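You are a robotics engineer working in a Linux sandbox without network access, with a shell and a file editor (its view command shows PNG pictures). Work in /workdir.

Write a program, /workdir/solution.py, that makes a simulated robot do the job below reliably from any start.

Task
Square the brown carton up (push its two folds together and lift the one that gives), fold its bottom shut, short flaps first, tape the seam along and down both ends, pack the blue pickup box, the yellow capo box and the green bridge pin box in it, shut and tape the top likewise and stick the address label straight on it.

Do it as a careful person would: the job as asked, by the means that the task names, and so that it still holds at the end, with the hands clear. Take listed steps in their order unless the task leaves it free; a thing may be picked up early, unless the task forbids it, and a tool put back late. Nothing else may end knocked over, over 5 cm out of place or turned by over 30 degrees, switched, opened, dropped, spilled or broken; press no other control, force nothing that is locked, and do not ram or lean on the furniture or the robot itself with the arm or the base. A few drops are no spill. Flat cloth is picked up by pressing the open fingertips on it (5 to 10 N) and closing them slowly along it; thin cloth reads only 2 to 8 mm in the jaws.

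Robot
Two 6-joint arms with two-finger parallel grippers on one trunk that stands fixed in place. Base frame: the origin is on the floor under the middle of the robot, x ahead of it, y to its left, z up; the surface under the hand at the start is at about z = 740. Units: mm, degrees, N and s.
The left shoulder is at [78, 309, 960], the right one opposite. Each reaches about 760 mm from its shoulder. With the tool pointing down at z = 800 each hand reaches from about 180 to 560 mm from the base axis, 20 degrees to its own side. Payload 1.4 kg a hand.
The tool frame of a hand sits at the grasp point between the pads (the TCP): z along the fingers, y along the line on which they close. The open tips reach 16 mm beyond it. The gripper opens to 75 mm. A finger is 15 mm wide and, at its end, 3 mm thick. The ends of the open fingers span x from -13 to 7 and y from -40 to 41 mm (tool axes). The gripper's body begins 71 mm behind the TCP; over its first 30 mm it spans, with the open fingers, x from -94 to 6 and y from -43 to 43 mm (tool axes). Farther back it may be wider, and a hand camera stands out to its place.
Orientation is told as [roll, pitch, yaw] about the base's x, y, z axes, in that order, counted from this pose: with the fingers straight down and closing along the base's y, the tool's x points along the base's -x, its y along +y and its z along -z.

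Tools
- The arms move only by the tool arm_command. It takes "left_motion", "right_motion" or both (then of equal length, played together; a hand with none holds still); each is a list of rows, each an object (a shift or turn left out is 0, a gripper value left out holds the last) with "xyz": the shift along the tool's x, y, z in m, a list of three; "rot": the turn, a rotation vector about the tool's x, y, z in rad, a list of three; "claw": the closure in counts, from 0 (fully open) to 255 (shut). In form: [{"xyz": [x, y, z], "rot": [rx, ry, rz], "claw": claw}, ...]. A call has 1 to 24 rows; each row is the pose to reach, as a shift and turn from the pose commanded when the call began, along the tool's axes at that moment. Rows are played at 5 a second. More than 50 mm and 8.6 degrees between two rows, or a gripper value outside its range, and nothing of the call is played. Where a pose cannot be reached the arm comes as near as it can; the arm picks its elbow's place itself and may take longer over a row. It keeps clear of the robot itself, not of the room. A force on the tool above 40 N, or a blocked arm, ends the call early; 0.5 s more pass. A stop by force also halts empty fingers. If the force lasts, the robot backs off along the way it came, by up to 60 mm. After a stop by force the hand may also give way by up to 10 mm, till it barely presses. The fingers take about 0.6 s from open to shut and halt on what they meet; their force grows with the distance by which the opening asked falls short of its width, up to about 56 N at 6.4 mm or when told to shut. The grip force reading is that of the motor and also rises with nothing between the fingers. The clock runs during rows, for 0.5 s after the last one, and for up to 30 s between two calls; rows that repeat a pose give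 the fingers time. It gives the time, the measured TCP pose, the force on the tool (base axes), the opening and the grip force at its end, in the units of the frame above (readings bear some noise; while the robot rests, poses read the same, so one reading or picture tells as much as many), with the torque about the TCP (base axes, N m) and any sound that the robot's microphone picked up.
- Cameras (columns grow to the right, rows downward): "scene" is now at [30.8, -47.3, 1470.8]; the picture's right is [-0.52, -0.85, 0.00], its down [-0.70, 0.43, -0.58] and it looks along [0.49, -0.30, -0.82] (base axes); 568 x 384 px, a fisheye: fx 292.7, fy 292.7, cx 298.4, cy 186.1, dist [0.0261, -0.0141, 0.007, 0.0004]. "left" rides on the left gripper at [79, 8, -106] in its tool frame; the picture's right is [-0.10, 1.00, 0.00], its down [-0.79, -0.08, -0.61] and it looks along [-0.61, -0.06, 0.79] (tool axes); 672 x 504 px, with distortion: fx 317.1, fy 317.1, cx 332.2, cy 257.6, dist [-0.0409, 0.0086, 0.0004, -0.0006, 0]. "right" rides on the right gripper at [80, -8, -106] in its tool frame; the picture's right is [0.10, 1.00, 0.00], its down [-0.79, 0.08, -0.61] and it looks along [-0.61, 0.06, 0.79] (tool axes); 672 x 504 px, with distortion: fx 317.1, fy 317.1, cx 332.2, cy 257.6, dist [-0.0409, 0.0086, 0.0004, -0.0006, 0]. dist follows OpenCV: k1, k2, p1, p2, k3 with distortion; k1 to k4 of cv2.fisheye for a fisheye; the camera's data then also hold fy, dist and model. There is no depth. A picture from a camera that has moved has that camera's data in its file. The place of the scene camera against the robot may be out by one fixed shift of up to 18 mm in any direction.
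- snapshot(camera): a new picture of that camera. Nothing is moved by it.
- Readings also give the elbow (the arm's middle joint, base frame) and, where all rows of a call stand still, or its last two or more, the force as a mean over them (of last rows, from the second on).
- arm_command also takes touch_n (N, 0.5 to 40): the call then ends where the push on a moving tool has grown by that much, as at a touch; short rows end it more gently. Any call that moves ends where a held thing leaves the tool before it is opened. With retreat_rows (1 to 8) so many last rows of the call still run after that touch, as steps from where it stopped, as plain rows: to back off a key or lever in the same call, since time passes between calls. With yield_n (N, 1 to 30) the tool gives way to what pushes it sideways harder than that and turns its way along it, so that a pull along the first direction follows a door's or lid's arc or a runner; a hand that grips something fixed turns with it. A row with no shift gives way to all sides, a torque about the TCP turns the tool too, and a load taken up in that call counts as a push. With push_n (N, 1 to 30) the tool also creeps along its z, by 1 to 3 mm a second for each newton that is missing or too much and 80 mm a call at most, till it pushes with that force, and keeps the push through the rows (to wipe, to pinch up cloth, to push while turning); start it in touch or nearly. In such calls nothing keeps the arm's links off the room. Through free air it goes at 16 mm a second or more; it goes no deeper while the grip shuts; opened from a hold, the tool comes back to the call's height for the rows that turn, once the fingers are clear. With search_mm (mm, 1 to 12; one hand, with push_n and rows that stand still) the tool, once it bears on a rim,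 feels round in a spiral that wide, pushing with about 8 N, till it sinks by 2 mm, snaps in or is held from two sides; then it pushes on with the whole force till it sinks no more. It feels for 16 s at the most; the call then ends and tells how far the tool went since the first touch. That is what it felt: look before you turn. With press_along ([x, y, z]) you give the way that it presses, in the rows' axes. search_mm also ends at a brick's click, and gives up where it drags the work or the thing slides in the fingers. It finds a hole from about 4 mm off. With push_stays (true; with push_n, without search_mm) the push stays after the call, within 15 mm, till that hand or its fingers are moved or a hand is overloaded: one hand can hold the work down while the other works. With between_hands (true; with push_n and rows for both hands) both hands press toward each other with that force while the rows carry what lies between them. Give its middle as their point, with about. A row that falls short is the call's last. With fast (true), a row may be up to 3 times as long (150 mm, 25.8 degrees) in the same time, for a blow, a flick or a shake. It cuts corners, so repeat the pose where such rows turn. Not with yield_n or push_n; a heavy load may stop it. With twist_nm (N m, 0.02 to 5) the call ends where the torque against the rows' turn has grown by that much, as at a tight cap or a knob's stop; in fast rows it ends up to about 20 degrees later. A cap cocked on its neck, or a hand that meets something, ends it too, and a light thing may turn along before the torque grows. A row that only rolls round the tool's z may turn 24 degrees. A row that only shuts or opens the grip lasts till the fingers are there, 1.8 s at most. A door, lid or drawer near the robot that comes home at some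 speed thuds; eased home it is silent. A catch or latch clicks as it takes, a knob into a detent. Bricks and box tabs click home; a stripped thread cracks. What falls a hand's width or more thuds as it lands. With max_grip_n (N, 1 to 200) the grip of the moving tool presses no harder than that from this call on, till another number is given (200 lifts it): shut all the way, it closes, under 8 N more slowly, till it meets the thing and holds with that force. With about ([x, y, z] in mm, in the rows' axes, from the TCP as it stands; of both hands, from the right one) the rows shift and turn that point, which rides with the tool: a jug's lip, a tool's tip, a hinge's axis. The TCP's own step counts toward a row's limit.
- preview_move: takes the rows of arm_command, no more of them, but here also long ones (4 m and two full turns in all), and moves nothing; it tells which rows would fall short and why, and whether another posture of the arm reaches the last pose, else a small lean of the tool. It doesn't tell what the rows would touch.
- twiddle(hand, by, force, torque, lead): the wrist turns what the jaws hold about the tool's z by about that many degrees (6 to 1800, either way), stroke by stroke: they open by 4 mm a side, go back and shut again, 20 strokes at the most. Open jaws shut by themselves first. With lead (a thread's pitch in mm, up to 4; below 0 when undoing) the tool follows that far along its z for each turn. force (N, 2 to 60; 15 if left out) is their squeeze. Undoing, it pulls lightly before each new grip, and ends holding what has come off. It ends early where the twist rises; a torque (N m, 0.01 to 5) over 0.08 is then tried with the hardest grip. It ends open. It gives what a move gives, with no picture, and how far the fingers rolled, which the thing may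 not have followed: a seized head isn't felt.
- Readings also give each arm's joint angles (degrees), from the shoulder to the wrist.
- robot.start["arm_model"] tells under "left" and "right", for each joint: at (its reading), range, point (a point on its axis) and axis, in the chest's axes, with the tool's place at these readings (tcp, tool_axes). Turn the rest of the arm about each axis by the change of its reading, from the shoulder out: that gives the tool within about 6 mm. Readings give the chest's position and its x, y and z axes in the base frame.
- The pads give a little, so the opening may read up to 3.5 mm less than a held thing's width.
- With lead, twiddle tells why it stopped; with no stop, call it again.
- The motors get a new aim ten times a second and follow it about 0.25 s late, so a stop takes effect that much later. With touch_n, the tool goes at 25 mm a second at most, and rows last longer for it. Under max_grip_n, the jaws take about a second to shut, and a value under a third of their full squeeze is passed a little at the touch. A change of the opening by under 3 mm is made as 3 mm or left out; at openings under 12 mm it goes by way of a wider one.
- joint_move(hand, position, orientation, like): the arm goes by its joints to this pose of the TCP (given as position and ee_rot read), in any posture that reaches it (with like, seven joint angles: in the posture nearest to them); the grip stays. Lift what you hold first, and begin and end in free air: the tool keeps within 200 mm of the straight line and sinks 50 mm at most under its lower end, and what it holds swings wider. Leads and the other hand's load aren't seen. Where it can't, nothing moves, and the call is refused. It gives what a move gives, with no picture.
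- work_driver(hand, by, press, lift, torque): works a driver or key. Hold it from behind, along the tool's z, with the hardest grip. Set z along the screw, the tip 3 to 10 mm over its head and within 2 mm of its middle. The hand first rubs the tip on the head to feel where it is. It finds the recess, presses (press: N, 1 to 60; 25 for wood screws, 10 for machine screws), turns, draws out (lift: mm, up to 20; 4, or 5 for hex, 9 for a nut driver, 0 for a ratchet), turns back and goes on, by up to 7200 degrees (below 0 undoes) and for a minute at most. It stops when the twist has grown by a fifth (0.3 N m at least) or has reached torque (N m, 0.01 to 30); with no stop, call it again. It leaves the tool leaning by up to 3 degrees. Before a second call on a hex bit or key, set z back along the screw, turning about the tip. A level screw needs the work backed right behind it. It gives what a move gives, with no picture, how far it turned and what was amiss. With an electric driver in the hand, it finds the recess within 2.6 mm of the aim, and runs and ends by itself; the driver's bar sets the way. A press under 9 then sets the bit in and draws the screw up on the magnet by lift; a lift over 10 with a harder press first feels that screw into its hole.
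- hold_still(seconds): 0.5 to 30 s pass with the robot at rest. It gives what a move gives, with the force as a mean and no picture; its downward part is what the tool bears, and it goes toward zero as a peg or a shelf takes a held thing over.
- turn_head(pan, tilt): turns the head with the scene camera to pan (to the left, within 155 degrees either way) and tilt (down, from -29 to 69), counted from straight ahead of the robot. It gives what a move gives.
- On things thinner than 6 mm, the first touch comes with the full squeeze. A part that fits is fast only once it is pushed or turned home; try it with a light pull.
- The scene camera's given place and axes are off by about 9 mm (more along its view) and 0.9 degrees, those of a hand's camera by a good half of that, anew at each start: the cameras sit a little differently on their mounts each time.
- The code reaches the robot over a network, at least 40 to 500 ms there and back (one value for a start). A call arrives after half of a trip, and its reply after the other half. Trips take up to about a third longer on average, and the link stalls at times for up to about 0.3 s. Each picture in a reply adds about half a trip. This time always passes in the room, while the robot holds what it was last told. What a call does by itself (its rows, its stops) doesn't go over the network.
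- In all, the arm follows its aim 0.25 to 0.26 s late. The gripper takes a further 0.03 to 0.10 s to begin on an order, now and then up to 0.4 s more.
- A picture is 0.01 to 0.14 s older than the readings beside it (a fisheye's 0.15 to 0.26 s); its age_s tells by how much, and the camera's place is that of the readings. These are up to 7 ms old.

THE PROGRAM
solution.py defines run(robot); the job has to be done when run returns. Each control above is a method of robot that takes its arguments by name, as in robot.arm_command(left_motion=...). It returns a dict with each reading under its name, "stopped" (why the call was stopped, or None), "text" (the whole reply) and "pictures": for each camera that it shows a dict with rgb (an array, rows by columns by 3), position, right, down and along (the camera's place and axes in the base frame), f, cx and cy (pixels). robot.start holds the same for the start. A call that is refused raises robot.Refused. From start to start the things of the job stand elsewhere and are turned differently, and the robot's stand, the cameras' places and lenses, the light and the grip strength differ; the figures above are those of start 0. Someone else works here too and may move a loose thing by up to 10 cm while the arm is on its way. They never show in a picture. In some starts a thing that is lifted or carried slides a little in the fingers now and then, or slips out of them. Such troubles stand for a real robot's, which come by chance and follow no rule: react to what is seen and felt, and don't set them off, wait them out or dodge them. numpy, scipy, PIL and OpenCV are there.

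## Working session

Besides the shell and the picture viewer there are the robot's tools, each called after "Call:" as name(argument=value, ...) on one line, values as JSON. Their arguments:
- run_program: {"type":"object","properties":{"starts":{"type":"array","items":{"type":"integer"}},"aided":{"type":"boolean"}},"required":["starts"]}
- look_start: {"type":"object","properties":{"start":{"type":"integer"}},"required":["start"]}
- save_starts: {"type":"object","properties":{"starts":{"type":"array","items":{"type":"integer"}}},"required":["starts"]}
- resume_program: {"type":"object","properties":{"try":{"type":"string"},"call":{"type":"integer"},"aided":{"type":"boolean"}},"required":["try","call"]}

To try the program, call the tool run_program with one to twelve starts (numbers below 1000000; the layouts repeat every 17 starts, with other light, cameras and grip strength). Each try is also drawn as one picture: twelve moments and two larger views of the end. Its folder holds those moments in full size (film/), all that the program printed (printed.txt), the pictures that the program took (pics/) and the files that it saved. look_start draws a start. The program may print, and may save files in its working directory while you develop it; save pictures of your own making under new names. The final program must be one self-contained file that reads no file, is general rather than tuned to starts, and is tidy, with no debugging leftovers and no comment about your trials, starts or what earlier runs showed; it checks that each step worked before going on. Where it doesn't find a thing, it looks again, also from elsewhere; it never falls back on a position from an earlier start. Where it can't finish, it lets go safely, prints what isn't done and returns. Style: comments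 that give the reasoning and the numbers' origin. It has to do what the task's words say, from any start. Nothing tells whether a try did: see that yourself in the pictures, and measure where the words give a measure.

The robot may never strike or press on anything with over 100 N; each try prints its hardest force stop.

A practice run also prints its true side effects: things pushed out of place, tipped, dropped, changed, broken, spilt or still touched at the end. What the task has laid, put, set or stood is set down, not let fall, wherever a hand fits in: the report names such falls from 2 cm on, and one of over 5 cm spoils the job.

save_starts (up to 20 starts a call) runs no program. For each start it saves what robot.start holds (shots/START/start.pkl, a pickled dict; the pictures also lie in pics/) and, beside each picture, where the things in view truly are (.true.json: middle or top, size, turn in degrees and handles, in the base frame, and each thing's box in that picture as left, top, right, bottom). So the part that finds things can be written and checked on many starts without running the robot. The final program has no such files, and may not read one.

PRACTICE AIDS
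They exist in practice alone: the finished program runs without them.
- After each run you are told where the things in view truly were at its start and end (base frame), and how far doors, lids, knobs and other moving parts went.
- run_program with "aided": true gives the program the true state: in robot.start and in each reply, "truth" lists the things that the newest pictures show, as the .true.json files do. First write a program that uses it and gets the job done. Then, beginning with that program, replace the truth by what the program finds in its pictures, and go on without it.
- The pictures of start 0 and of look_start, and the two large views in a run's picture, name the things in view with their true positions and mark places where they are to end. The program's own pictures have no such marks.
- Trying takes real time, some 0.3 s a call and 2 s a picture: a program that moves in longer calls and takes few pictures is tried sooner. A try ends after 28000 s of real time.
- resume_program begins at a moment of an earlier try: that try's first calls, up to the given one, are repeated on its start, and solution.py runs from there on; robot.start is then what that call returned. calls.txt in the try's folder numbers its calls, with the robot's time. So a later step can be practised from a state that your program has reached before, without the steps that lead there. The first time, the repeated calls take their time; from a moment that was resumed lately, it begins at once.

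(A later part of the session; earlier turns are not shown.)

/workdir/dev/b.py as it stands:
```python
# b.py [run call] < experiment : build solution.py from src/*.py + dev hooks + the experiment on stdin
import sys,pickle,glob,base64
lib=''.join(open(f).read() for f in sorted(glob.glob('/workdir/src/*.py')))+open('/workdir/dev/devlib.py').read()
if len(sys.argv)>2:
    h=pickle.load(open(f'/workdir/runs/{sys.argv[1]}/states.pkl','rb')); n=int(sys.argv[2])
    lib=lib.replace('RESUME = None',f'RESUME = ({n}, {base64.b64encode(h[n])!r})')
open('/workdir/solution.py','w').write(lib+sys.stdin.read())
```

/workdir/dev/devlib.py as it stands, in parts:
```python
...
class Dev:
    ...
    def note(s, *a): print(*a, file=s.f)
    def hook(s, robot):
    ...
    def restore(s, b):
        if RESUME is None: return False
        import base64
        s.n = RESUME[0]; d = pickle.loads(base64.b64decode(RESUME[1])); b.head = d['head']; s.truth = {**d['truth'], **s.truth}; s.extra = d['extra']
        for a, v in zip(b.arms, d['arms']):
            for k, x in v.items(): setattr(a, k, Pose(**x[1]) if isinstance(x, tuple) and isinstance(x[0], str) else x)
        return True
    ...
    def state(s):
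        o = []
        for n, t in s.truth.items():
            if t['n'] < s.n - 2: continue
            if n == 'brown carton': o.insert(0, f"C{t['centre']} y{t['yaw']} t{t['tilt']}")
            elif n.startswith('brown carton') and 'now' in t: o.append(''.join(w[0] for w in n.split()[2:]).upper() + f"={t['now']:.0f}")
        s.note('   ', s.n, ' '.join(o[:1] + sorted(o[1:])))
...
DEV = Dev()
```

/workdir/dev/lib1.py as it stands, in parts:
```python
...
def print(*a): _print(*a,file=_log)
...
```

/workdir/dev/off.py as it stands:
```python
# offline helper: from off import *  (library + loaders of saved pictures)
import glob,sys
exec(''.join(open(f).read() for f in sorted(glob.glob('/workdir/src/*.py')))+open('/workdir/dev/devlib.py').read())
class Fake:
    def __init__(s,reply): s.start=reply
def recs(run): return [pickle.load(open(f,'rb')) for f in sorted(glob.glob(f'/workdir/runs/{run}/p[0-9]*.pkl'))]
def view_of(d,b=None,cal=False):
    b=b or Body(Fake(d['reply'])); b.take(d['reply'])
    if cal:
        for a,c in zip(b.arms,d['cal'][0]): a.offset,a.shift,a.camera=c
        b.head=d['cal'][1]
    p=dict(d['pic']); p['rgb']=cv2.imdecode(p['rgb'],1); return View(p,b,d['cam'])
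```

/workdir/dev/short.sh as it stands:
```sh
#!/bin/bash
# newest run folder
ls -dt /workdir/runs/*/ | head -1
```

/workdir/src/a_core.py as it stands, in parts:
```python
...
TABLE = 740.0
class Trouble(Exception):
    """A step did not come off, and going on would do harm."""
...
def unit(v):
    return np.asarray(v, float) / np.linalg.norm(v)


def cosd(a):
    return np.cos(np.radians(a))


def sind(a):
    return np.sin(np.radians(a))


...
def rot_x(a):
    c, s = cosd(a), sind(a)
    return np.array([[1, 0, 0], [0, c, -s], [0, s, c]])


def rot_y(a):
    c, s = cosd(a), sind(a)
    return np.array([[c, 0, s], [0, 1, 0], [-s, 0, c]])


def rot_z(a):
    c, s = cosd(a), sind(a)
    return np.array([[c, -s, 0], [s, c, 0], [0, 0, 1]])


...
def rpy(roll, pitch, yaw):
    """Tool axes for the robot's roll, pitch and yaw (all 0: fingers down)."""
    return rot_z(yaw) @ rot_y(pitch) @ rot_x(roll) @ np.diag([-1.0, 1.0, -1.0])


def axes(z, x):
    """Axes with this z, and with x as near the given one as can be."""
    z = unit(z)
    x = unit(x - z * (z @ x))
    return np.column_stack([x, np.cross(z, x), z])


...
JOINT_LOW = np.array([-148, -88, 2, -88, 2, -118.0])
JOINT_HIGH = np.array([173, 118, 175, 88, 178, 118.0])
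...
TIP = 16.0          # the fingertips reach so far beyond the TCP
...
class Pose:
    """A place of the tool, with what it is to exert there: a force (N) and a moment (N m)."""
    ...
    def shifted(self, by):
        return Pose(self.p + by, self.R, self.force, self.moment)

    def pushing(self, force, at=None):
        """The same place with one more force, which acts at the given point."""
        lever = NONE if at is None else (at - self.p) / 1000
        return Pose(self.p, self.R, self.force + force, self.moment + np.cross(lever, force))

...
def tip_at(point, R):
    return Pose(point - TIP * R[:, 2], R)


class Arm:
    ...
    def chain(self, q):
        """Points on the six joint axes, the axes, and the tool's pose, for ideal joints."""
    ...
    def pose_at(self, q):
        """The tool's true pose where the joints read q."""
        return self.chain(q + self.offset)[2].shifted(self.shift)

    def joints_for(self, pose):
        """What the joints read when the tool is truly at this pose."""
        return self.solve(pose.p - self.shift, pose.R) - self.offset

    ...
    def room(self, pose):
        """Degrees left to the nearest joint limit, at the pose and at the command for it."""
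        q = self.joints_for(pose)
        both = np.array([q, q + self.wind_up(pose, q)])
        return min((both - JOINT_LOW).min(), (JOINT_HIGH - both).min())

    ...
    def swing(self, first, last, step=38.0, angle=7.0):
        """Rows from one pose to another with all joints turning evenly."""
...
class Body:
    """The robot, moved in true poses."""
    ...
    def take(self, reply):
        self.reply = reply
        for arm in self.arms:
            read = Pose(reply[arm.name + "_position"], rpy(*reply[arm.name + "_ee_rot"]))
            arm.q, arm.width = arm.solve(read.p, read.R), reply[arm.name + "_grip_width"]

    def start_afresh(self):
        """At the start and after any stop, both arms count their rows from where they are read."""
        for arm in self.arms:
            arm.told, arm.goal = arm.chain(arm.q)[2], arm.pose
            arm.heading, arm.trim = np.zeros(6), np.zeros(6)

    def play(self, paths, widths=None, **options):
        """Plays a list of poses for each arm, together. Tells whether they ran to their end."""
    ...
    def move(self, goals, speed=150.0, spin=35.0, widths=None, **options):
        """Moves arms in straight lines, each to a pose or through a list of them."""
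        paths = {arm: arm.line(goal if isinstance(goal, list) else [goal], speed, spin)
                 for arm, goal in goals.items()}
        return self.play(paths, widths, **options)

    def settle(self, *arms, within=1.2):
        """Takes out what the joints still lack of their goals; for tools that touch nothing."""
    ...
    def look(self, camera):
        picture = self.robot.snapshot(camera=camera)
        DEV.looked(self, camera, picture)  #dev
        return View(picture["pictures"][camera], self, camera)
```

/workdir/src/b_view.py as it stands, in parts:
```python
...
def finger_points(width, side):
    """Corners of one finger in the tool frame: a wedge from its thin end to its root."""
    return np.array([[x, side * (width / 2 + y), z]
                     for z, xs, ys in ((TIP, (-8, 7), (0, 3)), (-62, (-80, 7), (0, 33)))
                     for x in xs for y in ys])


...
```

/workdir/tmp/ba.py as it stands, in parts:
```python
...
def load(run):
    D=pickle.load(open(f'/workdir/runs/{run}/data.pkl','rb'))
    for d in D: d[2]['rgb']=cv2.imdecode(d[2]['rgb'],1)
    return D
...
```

```bash
cd /workdir
cat > src/c_plan.py <<'E'


# ------------------------------------------------------ keeping clear of things

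class Block:
    """A box-shaped piece of the room."""

    def __init__(self, centre, R, size):
        self.p, self.R, self.half = np.array(centre, float), R, np.array(size, float) / 2

    def at(self, x=0.0, y=0.0, z=0.0):
        return self.p + self.R @ [x, y, z]


ROOM = [Block([600, 0, TABLE - 200], np.eye(3), [2000, 3000, 400]),     # the table's plane
        Block([20, 0, 875], np.eye(3), [170, 700, 70]),                 # the beam that bears the arms
        Block([0, 0, 1000], np.eye(3), [150, 170, 1000])]               # the trunk and the head's mast


def hand_shape(width):
    """Balls (x, y, z, radius) in the tool frame that stand for the fingers, palm, motor and camera."""
    balls = []
    for side in (1, -1):
        end, root = finger_points(width, side).reshape(2, 4, 3)
        for t in (0, 0.15, 0.33, 0.55, 0.78, 1):
            corners = end + t * (root - end)
            balls += [[*p, 0] for p in corners]
            if t > 0.3:
                balls += [[*(corners[0] + corners[2]) / 2, 0], [*(corners[1] + corners[3]) / 2, 0]]
    balls += [[x, y, -82, 14] for x in (-82, -44, -6) for y in (-33, 0, 33)]
    balls += [[-44, 0, z, 36] for z in (-115, -140)] + [[25, 0, -112, 16], [52, 0, -116, 16], [84, 0, -116, 24]]
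    return np.array(balls, float)


class Shape:
    """An arm with its hand at one opening and what it carries (balls in the tool frame)."""

    def __init__(self, arm, width, load=None):
        self.arm, self.balls = arm, hand_shape(width)
        # The fingertips may touch; farther back, more room is wanted, up to 12 mm.
        self.want = np.clip(0.2 * (TIP - self.balls[:, 2]) - 3, -3, 12)
        if load is not None:
            self.balls, self.want = np.vstack([self.balls, load]), np.r_[self.want, np.zeros(len(load))]
        self.want = np.r_[self.want, [12] * 6]

    def spheres(self, pose):
        joints = self.arm.chain(self.arm.joints_for(pose))[0] + self.arm.shift
        elbow, wrist = joints[2], joints[3]
        limb = [joints[4], wrist] + [wrist + t * (elbow - wrist) for t in (0.25, 0.5, 0.75, 1)]
        return (np.vstack([pose.p + self.balls[:, :3] @ pose.R.T, limb]),
                np.r_[self.balls[:, 3], 40, 42, 36, 36, 42, 48])


class Obstacles:
    """Blocks, and the other arm, to keep clear of."""

    def __init__(self, blocks, other=None):
        blocks = ROOM + list(blocks)
        self.p, self.R, self.half = (np.array([getattr(b, k) for b in blocks]) for k in ("p", "R", "half"))
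        self.other = other and other[0].spheres(other[1])

    def spare(self, shape, pose):
        """Millimetres of room beyond what is wanted, where it is least."""
        points, radii = shape.spheres(pose)
        out = abs((points - self.p[:, None]) @ self.R) - self.half[:, None]
        gap = (np.linalg.norm(np.maximum(out, 0), axis=2) + np.minimum(out.max(2), 0)).min(0)
        if self.other:
            between = np.linalg.norm(points[:, None] - self.other[0], axis=2) - self.other[1]
            gap = np.minimum(gap, between.min(1) - 12)
        return (gap - radii - shape.want).min()


def ease(shape, stations, at_least=-np.inf):
    """How well an arm does at (pose, obstacles) stations: below 0 it can't, and 1 is ample."""
    worst = min(1.0, min(shape.arm.room(pose) for pose, _ in stations) / 12)
    for pose, obstacles in stations:
        if worst <= at_least:
            break
        # Since the fingertips touch, 3 mm to spare is the most that a working pose can have.
        worst = min(worst, obstacles.spare(shape, pose) / 6 + 0.6)
    return worst


def best_of(options, what):
    """Of (cost, shape, stations, answer) options, the answer whose ease less its cost is greatest."""
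    score, best, its_ease = -np.inf, None, -np.inf
    for cost, shape, stations, answer in sorted(options, key=lambda option: option[0]):
        if 1 - cost <= score:
            break
        found = ease(shape, stations, score + cost)
        if found - cost > score:
            score, best, its_ease = found - cost, answer, found
    DEV.note('choose', what, round(its_ease, 2), round(score, 2))  #dev
    if its_ease < -0.5:
        raise Trouble(f"no way to {what}")
    return best


def route(shape, obstacles, first, last):
    """Rows for a free way between two poses: the shortest clear one over up to two stops."""
    arm, chance = shape.arm, np.random.default_rng(0)
    a, b = arm.joints_for(first), arm.joints_for(last)
    ends = [min(obstacles.spare(shape, pose), 14) - 1 for pose in (first, last)]

    def stop(end, t, wide):
        """A posture near one end, or on the way, and higher up."""
        pose = arm.pose_at(a + t * (b - a)) if end is None else end
        lift = chance.uniform(0, 1.5) * Z - chance.uniform(0, 1) * pose.R[:, 2] + chance.normal(0, 0.3, 3)
        q = arm.joints_for(pose.shifted(wide * lift))
        if (q > JOINT_HIGH + 25).all():
            q = arm.joints_for(pose) + chance.normal(0, 12, 6) - [0, 15, 0, 15, 0, 0]
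        return np.clip(q + chance.normal(0, wide / 25, 6), JOINT_LOW + 8, JOINT_HIGH - 8)

    ways = [[a, b]]
    for wide in np.repeat([50, 90, 140, 200], 25):
        ways += [[a, stop(None, chance.uniform(0.2, 0.8), wide), b], [a, stop(first, 0, wide), stop(last, 1, wide), b]]
    ways.sort(key=lambda way: np.linalg.norm(np.diff(way, axis=0) * [2, 2, 2, 1, 1, 0.5], axis=1).sum())
    best = (-np.inf, None)
    for way in ways:
        poses = [first] + [Pose(at.p, at.R, last.force, last.moment) for at in map(arm.pose_at, way[1:-1])] + [last]
        rows, worst = [row for p, q in zip(poses, poses[1:]) for row in arm.swing(p, q)], 0.0
        for row in rows[len(rows) // 2:] + rows[:len(rows) // 2]:
            # Near its ends a way can't have more room than they have.
            want = min(14, *(end + 0.15 * np.linalg.norm(row.p - pose.p) for end, pose in zip(ends, (first, last))))
            worst = min(worst, obstacles.spare(shape, row) - want)
            if worst <= best[0]:
                break
        if worst > best[0]:
            best = (worst, rows)
        if worst == 0:
            break
    DEV.note('route', arm.name, round(best[0], 1), len(best[1]))  #dev
    if best[0] < -22:
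        raise Trouble(f"no free way for the {arm.name} arm")
    return best[1]
E
cat > src/d_carton.py <<'E'


# ------------------------------------------------------------------ the carton

CARD = 3.5
LONG, WIDE, TALL = 223.5, 153.5, 101.5      # between the middles of the walls; from hinge to hinge
LONG_FLAP, SHORT_FLAP = 74.8, 74.5


class Carton:
    """The carton in its own axes: x along its length to the right, z from its bottom to its top.

    Its origin is the middle of the front wall, which lies on the table at first; y points from
    there into the carton. square is the angle of the folds, 90 when squared up.
    """
    SIDES = ("front", "right", "back", "left")

    def __init__(self, p, R, square, flaps=None):
        self.p, self.R, self.square = np.array(p, float), R, square
        self.flaps = dict(flaps or {(side, end): 0.0 for side in self.SIDES for end in (-1, 1)})

    def at(self, x=0.0, y=0.0, z=0.0):
        return self.p + self.R @ [x, y, z]

    @property
    def middle(self):
        return self.at(WIDE / 2 * cosd(self.square), WIDE / 2 * sind(self.square))

    def moved(self, middle, R):
        return Carton(middle - R @ self.R.T @ (self.middle - self.p), R, self.square, self.flaps)

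    def wall(self, side):
        """A wall as a block: x along it, y inward, z to the top."""
        c, s = WIDE * cosd(self.square), WIDE * sind(self.square)
        centre, angle, length = {"front": ((0, 0), 0, LONG), "back": ((c, s), 180, LONG),
                                 "right": ((LONG / 2 + c / 2, s / 2), self.square, WIDE),
                                 "left": ((-LONG / 2 + c / 2, s / 2), self.square + 180, WIDE)}[side]
        return Block(self.at(*centre), self.R @ rot_z(angle), [length + CARD, CARD, TALL])

    def flap(self, side, end, angle=None):
        """A flap (end -1: bottom, 1: top) as a block: x along its hinge, z along it."""
        wall, long = self.wall(side), side in ("front", "back")
        length = LONG_FLAP if long else SHORT_FLAP
        R = wall.R @ rot_x(-end * (self.flaps[side, end] if angle is None else angle))
        hinge = wall.at(z=end * (TALL / 2 - (0 if long else CARD)))     # the short flaps lie under the long ones
        return Block(hinge + end * length / 2 * R[:, 2], R, [2 * wall.half[0] - 4 * CARD, CARD, length])

    def blocks(self):
        return [self.wall(side) for side in self.SIDES] + [self.flap(*key) for key in self.flaps]


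def lying(x, y, yaw, square):
    """The carton on its front wall, its bottom toward the robot."""
    u, v = rot_z(yaw)[:, :2].T
    return Carton([x, y, TABLE + CARD / 2], np.column_stack([u, Z, np.cross(u, Z)]), square)
E
cd dev; python - <<'E'
from off import *
c=lying(386,-157,-86,90); print(c.R, rot_z(-86)[:,1], c.flap('front',-1).p, c.flap('front',1).p)
E
python - <<'E'
import pickle
T=pickle.load(open('/workdir/runs/030_start11/truth.pkl','rb'))
for n,t in T.items():
    if any(w in n for w in('leaflet','feeder','gun','label','front bottom','left bottom','wall')): print({k:v for k,v in t.items() if k not in('n','moves','shut_open')})
E
```

```text
[[ 0.1  0.  -1. ]
 [-1.   0.  -0.1]
 [ 0.   1.   0. ]] [1.  0.1 0. ] [ 473.9 -150.9  741.8] [ 298.1 -163.1  741.8]
{'name': 'address label', 'centre': [584.0, 97.0, 815.0], 'size': [76.0, 114.0, 0.0], 'yaw': -85.0, 'tilt': 0, 'foot_top_z': [814.0, 816.0]}
{'name': 'brown carton left bottom flap', 'centre': [299.0, -128.0, 748.0], 'handles': [[271.0, -154.0, 749.0]], 'axis': [0.06, -1.0, 0.03], 'pivot': [337.0, -125.0, 748.0], 'now': 0.0}
{'name': 'brown carton front bottom flap', 'centre': [298.0, -163.0, 742.0], 'handles': [[266.0, -129.0, 742.0]], 'axis': [-0.06, 1.0, 0.0], 'pivot': [336.0, -161.0, 742.0], 'now': 0.0}
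{'name': 'red tape gun', 'centre': [420.0, -524.0, 769.0], 'size': [307.0, 125.0, 58.0], 'yaw': 2.0, 'tilt': 0, 'foot_top_z': [740.0, 798.0], 'handles': [[327.0, -545.0, 769.0]]}
{'name': 'label feeder', 'centre': [610.0, 99.0, 777.0], 'size': [120.0, 118.0, 75.0], 'yaw': -85.0, 'tilt': 0, 'foot_top_z': [740.0, 815.0]}
{'name': 'brown carton left wall', 'centre': [384.0, -122.0, 748.0], 'axis': [-1.0, -0.06, 0.0], 'pivot': [389.0, -197.0, 749.0], 'now': 2.0}
{'name': 'brown carton back wall', 'centre': [396.0, -307.0, 751.0], 'axis': [-1.0, -0.06, 0.0], 'pivot': [403.0, -417.0, 749.0], 'now': 178.0}
{'name': 'brown carton right wall', 'centre': [398.0, -342.0, 744.0], 'axis': [-1.0, -0.06, 0.0], 'pivot': [393.0, -267.0, 743.0], 'now': 2.0}
```

```bash
cd /workdir; cat > src/d_carton.py <<'E'


# ------------------------------------------------------------------ the carton

CARD = 3.5
LONG, WIDE, TALL = 220.0, 150.0, 101.5      # inside; the folds hinge at the inner faces
FLAP = 74.7


class Carton:
    """The carton in its own axes: x along its length to the right, y from its bottom to its top.

    Its origin is the middle of the front wall's inner face, and z points from there into it.
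    square is the angle of the folds: 0 when flat, 90 when squared up.
    """
    SIDES = ("front", "right", "back", "left")

    def __init__(self, p, R, square, flaps=None):
        self.p, self.R, self.square = np.array(p, float), R, square
        self.flaps = dict(flaps or {(side, end): 0.0 for side in self.SIDES for end in (-1, 1)})

    def at(self, x=0.0, y=0.0, z=0.0):
        return self.p + self.R @ [x, y, z]

    @property
    def middle(self):
        return self.at(x=WIDE / 2 * cosd(self.square), z=WIDE / 2 * sind(self.square))

    def moved(self, middle, R):
        return Carton(middle - R @ self.R.T @ (self.middle - self.p), R, self.square, self.flaps)

    def folded(self, square):
        return Carton(self.p, self.R, square, self.flaps)

    def wall(self, side):
        """A wall as a block: x along it, y to the top, z inward."""
        c, s = WIDE * cosd(self.square), WIDE * sind(self.square)
        x, z, angle, length = {"front": (0, 0, 0, LONG), "back": (c, s, 180, LONG),
                               "right": (c / 2 + LONG / 2, s / 2, self.square, WIDE),
                               "left": (c / 2 - LONG / 2, s / 2, self.square + 180, WIDE)}[side]
        R = self.R @ rot_y(-angle)
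        return Block(self.at(x=x, z=z) - CARD / 2 * R[:, 2], R, [length, TALL, CARD])

    def flap(self, side, end, angle=None):
        """A flap (end -1: at the bottom, 1: at the top) as a block in the axes of its wall."""
        wall = self.wall(side)
        R = wall.R @ rot_x(end * (self.flaps[side, end] if angle is None else angle))
        hinge = wall.at(y=end * (TALL / 2 - (0 if side in ("front", "back") else CARD)))    # short ones lie deeper
        return Block(hinge + end * FLAP / 2 * R[:, 1], R, [2 * wall.half[0] - 2 * CARD, FLAP, CARD])

    def blocks(self):
        return [self.wall(side) for side in self.SIDES] + [self.flap(*key) for key in self.flaps]
E
cat > src/e_job.py <<'E'


# --------------------------------------------------------------------- the job

def stowed(arm):
    """A pose beside the trunk, from which the arm hides nothing of the table."""
    return Pose([90, -560 * arm.side, 950], rpy(0, 0, -120 if arm.side > 0 else 85))


def leaning(toward, by, camera):
    """Tool axes with the fingers leaning from straight down, and the camera on the given side."""
    return axes(sind(by) * unit(toward) - cosd(by) * Z, np.asarray(camera, float))


class Job:
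    def __init__(self, robot):
        self.body = Body(robot)
        self.left, self.right = self.body.arms
        self.carton = None
        self.things = {}        # name: blocks of what else stands on the table
        self.load = {self.left: None, self.right: None}

    def shape(self, arm, width=None):
        return Shape(arm, arm.width if width is None else width, self.load[arm])

    def around(self, carton=None, without=(), other=None):
        """The obstacles: the things, the carton (as it is, or as given) and maybe another arm."""
        blocks = [b for name, some in self.things.items() if name not in without for b in some]
        return Obstacles(blocks + (carton or self.carton).blocks(), other)

    def travel(self, goals, widths=None, exact=True):
        """Takes arms by free ways to their goals, one after the other."""
        for arm, goal in goals.items():
            other = self.left if arm is self.right else self.right
            width = (widths or {}).get(arm, arm.width)
            arm.trim = np.zeros(6)
            rows = route(self.shape(arm, max(width, arm.width)), self.around(other=(self.shape(other), other.goal)),
                         arm.goal, goal)
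            if not self.body.play({arm: rows}, widths):
                raise Trouble(f"the {arm.name} arm met something on its way")
        if exact:
            self.body.settle(*goals)

    # ---------------------------------------------------------------- squaring

    def fold_tip(self, carton, angle, y):
        """Where the right fingertips are as they lead the right fold up its arc."""
        late = np.clip((angle - 60) / 30, 0, 1)
        # At first the fold lies against the side of the fingers; later their tip bears on the wall.
        early = [LONG / 2 + WIDE * cosd(angle) + 7, y, max(1.5, WIDE * sind(angle) - 12)]
        then = [LONG / 2 + 132 * cosd(angle) + 3.5 * sind(angle) + 3, y, 132 * sind(angle) - 3.5 * cosd(angle)]
        return carton.at(*((1 - late) * np.array(early) + late * np.array(then)))

    def square_up(self):
        body, left, right, carton = self.body, self.left, self.right, self.carton
        u, v = carton.R[:, :2].T
        near = {a: self.around(carton.folded(a)) for a in (2, 50, 104, 135)}
        # The left fingers lean toward the carton, so that only their lowest edge meets the fold: on
        # the upper layer, a push would hold the carton shut.
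        options = []
        for y, roll, pitch, yaw in itertools.product((0, -25, 25, -42, 42), (32, 38), (0, 10, 20), (0, 12, -12)):
            R = carton.R @ rot_z(90 + yaw) @ rpy(-roll, -pitch, 0)
            pose = tip_at(carton.at(-LONG / 2 - 4, y, -CARD + 3), R)
            stations = [(pose.shifted(-8 * u + 30 * Z), near[2]), (pose.pushing(22 * u - 7 * Z), near[104])]
            options.append((abs(y) / 300 + pitch / 100 + abs(yaw) / 100, self.shape(left, 0), stations, (pose, y)))
        foot, y = best_of(options, "hold the left fold")
        options = []
        for pitch, yaw in itertools.product((0, 15, 28, -12), (0, 15, -15)):
            R = carton.R @ rot_z(90 + yaw) @ rpy(0, -pitch, 0)
            stations = [(tip_at(self.fold_tip(carton, a, y), R).pushing(-f * u), near[a])
                        for a, f in ((2, 22), (50, 10), (104, 6), (135, 6))]
            options.append((abs(pitch) / 100 + abs(yaw) / 100, self.shape(right, 0), stations, R))
        R = best_of(options, "lead the right fold")

        def lead(angle, force, slope=None):
            tip = self.fold_tip(carton, angle, y)
            along = unit(carton.at(-LONG / 2, y) - tip) if slope is None else -cosd(slope) * u - sind(slope) * Z
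            return tip_at(tip, R).pushing(force * along, tip)

        def hold(force):
            return foot.pushing(force * u - 7 * Z, foot.p + TIP * foot.R[:, 2])

        self.travel({left: foot.shifted(-9 * u + 30 * Z), right: lead(2, 0).shifted(10 * u + 30 * Z)}, {left: 0, right: 0})
        body.move({left: foot.shifted(-8 * u + 2 * Z), right: lead(2, 0).shifted(10 * u + Z)}, speed=30)
        body.settle(left, right)
        body.move({left: foot.shifted(-2 * Z).pushing(2 * u), right: lead(2, 2)}, speed=15)
        body.move({left: hold(9), right: lead(2, 9)})
        self.check('squeezed')  #dev
        body.move({left: hold(12), right: lead(14, 12)}, speed=25)
        self.check('lifted')  #dev
        for f in (16, 20, 24):
            body.move({left: hold(f), right: lead(14, f)})
            self.check(f'f{f}')  #dev
        body.move({left: hold(15), right: [lead(22, 22), lead(30, 19), lead(38, 16)]}, speed=35)
        self.check('38')  #dev
        body.move({left: hold(6), right: [lead(a, f) for a, f in ((46, 13), (54, 11), (62, 9), (70, 8), (80, 7), (90, 6))]}, speed=50)
        self.check('90')  #dev
        body.move({left: hold(3), right: [lead(97, 6, 42), lead(104, 6, 52)]}, speed=30)
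        self.check('104')  #dev
        body.move({left: foot.shifted(2 * Z)})
        body.move({left: foot.shifted(-70 * foot.R[:, 2] - 60 * u)}, speed=80)
        self.check('left off')  #dev
        self.carton = carton.folded(135)
        self.travel({left: Pose([200, 420, 980], rpy(0, 0, 0))}, exact=False)
        body.move({right: [lead(a, 6, s) for a, s in ((112, 58), (120, 62), (128, 66), (137, 70))]}, speed=40)
        self.check('137')  #dev
        body.move({right: lead(137, 10, 70)})
        self.check('137+')  #dev
        body.move({right: [lead(a, f, 65) for a, f in ((125, 3), (110, 2), (95, 1), (80, 0))] + [lead(80, 0).shifted(15 * u + 30 * Z)]}, speed=60)
        self.check('released')  #dev
        self.carton = carton.folded(84)

    def check(self, what):  #dev
        DEV.note(what); self.body.look('scene'); DEV.state()  #dev
E
cat >> dev/devlib.py <<'E'
CAL11 = dict(left=([-0.15, 0.24, 0.18, 1.57, -0.64, -1.6], [3.6, -3.4, 0]), right=([0.29, -0.44, 0.44, 2.22, 1.09, -1.27], [8.06, -1.5, 0]))
def true_things(job):
    T = DEV.truth
    for n in ('blue pickup box', 'yellow capo box', 'green bridge pin box', 'label feeder', 'red tape gun'):
        if n in T: job.things[n] = [Block(T[n]['centre'], rot_z(T[n]['yaw']), T[n]['size'])]
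def dev_job(robot):
    job = Job(DEV.hook(robot)); b = job.body
    if not DEV.restore(b):
        for a in b.arms: a.offset, a.shift = map(np.array, CAL11[a.name])
        b.start_afresh()
        b.take(b.robot.turn_head(pan=-15, tilt=55))
        b.play({a: a.swing(a.goal, stowed(a)) for a in b.arms}); b.look('scene')
        DEV.truth.update({'red tape gun': dict(centre=[420, -524, 769], size=[307, 125, 58], yaw=2, n=0), 'label feeder': dict(centre=[610, 99, 777], size=[120, 118, 75], yaw=-85, n=0)})
    true_things(job); job.things['leaflet'] = [Block([675, -206, 873], rot_z(-86) @ rot_x(-20), [380, 10, 280])]
    return job
E
python dev/b.py <<'E'
def run(robot):
    job=dev_job(robot)
    job.carton=Carton([386,-157,743.5],rot_z(-86),2)
    job.square_up()
E
cat > dev/lg.sh <<'E'
#!/bin/bash
# lg.sh [n] [width] [dir]
D=${3:-$(/workdir/dev/short.sh)}; sed 's/[A-Z][BT]F=-\?[01] //g; s/[A-Z][BT]F=-\?[01]$//; s/goal \[[^]]*\] //; s/  */ /g; s/\[ /[/g; s/\. / /g; s/ \]/]/g' $D/log.txt | tail -n ${1:-40} | cut -c1-${2:-130}; tail -5 $D/printed.txt
E
```

```text
(no output)
```

Call:
run_program(starts=[11], aided=true)

```text
start 11: the program crashed; ended at 6 s after 3 calls; force stops 0; side effects: none; picture: runs/031_start11/film.png
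truly, at the start (base frame, mm): brown carton middle [386.0, -157.0, 742.0], turned -86.0 degrees; blue pickup box middle [261.0, 81.0, 758.0], turned 111.0 degrees; brown carton inside top [342.0, -160.0, 818.0], turned -86.0 degrees; yellow capo box middle [411.0, 72.0, 754.0], turned 136.0 degrees; green bridge pin box middle [453.0, 190.0, 753.0], turned 128.0 degrees; address label middle [584.0, 97.0, 815.0], turned -85.0 degrees; knurled brass nut middle [256.0, 400.0, 756.0], turned -90.0 degrees; chrome dome knob middle [310.0, 410.0, 749.0], turned -90.0 degrees; knurled brass nut middle [256.0, 350.0, 756.0], turned -90.0 degrees; new potentiometer middle [363.0, 417.0, 758.0], turned -90.0 degrees; chrome dome knob middle [310.0, 350.0, 749.0], turned -90.0 degrees; nut rail middle [256.0, 350.0, 747.0], turned -90.0 degrees; brown carton left bottom flap middle [299.0, -128.0, 748.0], turned to 0.0 degrees (shut 90.0, open 0.0); brown carton front bottom flap middle [298.0, -163.0, 742.0], turned to 0.0 degrees (shut 90.0, open 0.0); new potentiometer middle [363.0, 349.0, 758.0], turned -90.0 degrees; knurled brass nut middle [256.0, 300.0, 756.0], turned -90.0 degrees
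truly, at the end (base frame, mm): brown carton middle [386.0, -157.0, 742.0], turned -86.0 degrees; blue pickup box middle [261.0, 81.0, 758.0], turned 111.0 degrees; brown carton inside top [342.0, -160.0, 818.0], turned -86.0 degrees; yellow capo box middle [411.0, 72.0, 754.0], turned 136.0 degrees; green bridge pin box middle [453.0, 190.0, 753.0], turned 128.0 degrees; address label middle [584.0, 97.0, 815.0], turned -85.0 degrees; bass side tuner middle [281.0, -700.0, 766.0], turned -90.0 degrees; knurled brass nut middle [256.0, 400.0, 756.0], turned -90.0 degrees; bass side tuner middle [281.0, -755.0, 766.0], turned -90.0 degrees; knurled brass nut middle [256.0, 350.0, 756.0], turned -90.0 degrees; chrome dome knob middle [310.0, 410.0, 749.0], turned -90.0 degrees; nut rail middle [256.0, 350.0, 747.0], turned -90.0 degrees; treble side tuner middle [355.0, -700.0, 766.0], turned -90.0 degrees; tuner block middle [318.0, -757.0, 756.0], turned -90.0 degrees; chrome dome knob middle [310.0, 350.0, 749.0], turned -90.0 degrees; knurled brass nut middle [256.0, 300.0, 756.0], turned -90.0 degrees
truly, parts that move: brown carton left bottom flap turns from 90 (shut) to 0 (open) degrees: 0 at the start, 0 to 0 on the way, 0 at the end; brown carton front bottom flap turns from 90 (shut) to 0 (open) degrees: 0 at the start, 0 to 0 on the way, 0 at the end; brown carton back bottom flap turns from 90 (shut) to 0 (open) degrees: 0 at the start, 0 to 0 on the way, 0 at the end
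Traceback (most recent call last):
  File "solution.py", line 901, in run
    job.square_up()
    ~~~~~~~~~~~~~^^
  File "solution.py", line 779, in square_up
    foot, y = best_of(options, "hold the left fold")
              ~~~~~~~^^^^^^^^^^^^^^^^^^^^^^^^^^^^^^^
  File "solution.py", line 621, in best_of
    raise Trouble(f"no way to {what}")
<run_path>.Trouble: no way to hold the left fold
```

```bash
cd /workdir; dev/lg.sh 90 110 | grep -v '^[0-9]* l err.*F \[0 0 0.\]'
```

```text
2 r err [0.2 3.2 1.1] [0.4 -0.2 -0.1] F [0 0 0.] [0.2, -2.4, 0.0] w 75.2
choose hold the left fold -2.03 -2.03
    foot, y = best_of(options, "hold the left fold")
              ~~~~~~~^^^^^^^^^^^^^^^^^^^^^^^^^^^^^^^
  File "solution.py", line 621, in best_of
    raise Trouble(f"no way to {what}")
<run_path>.Trouble: no way to hold the left fold
```

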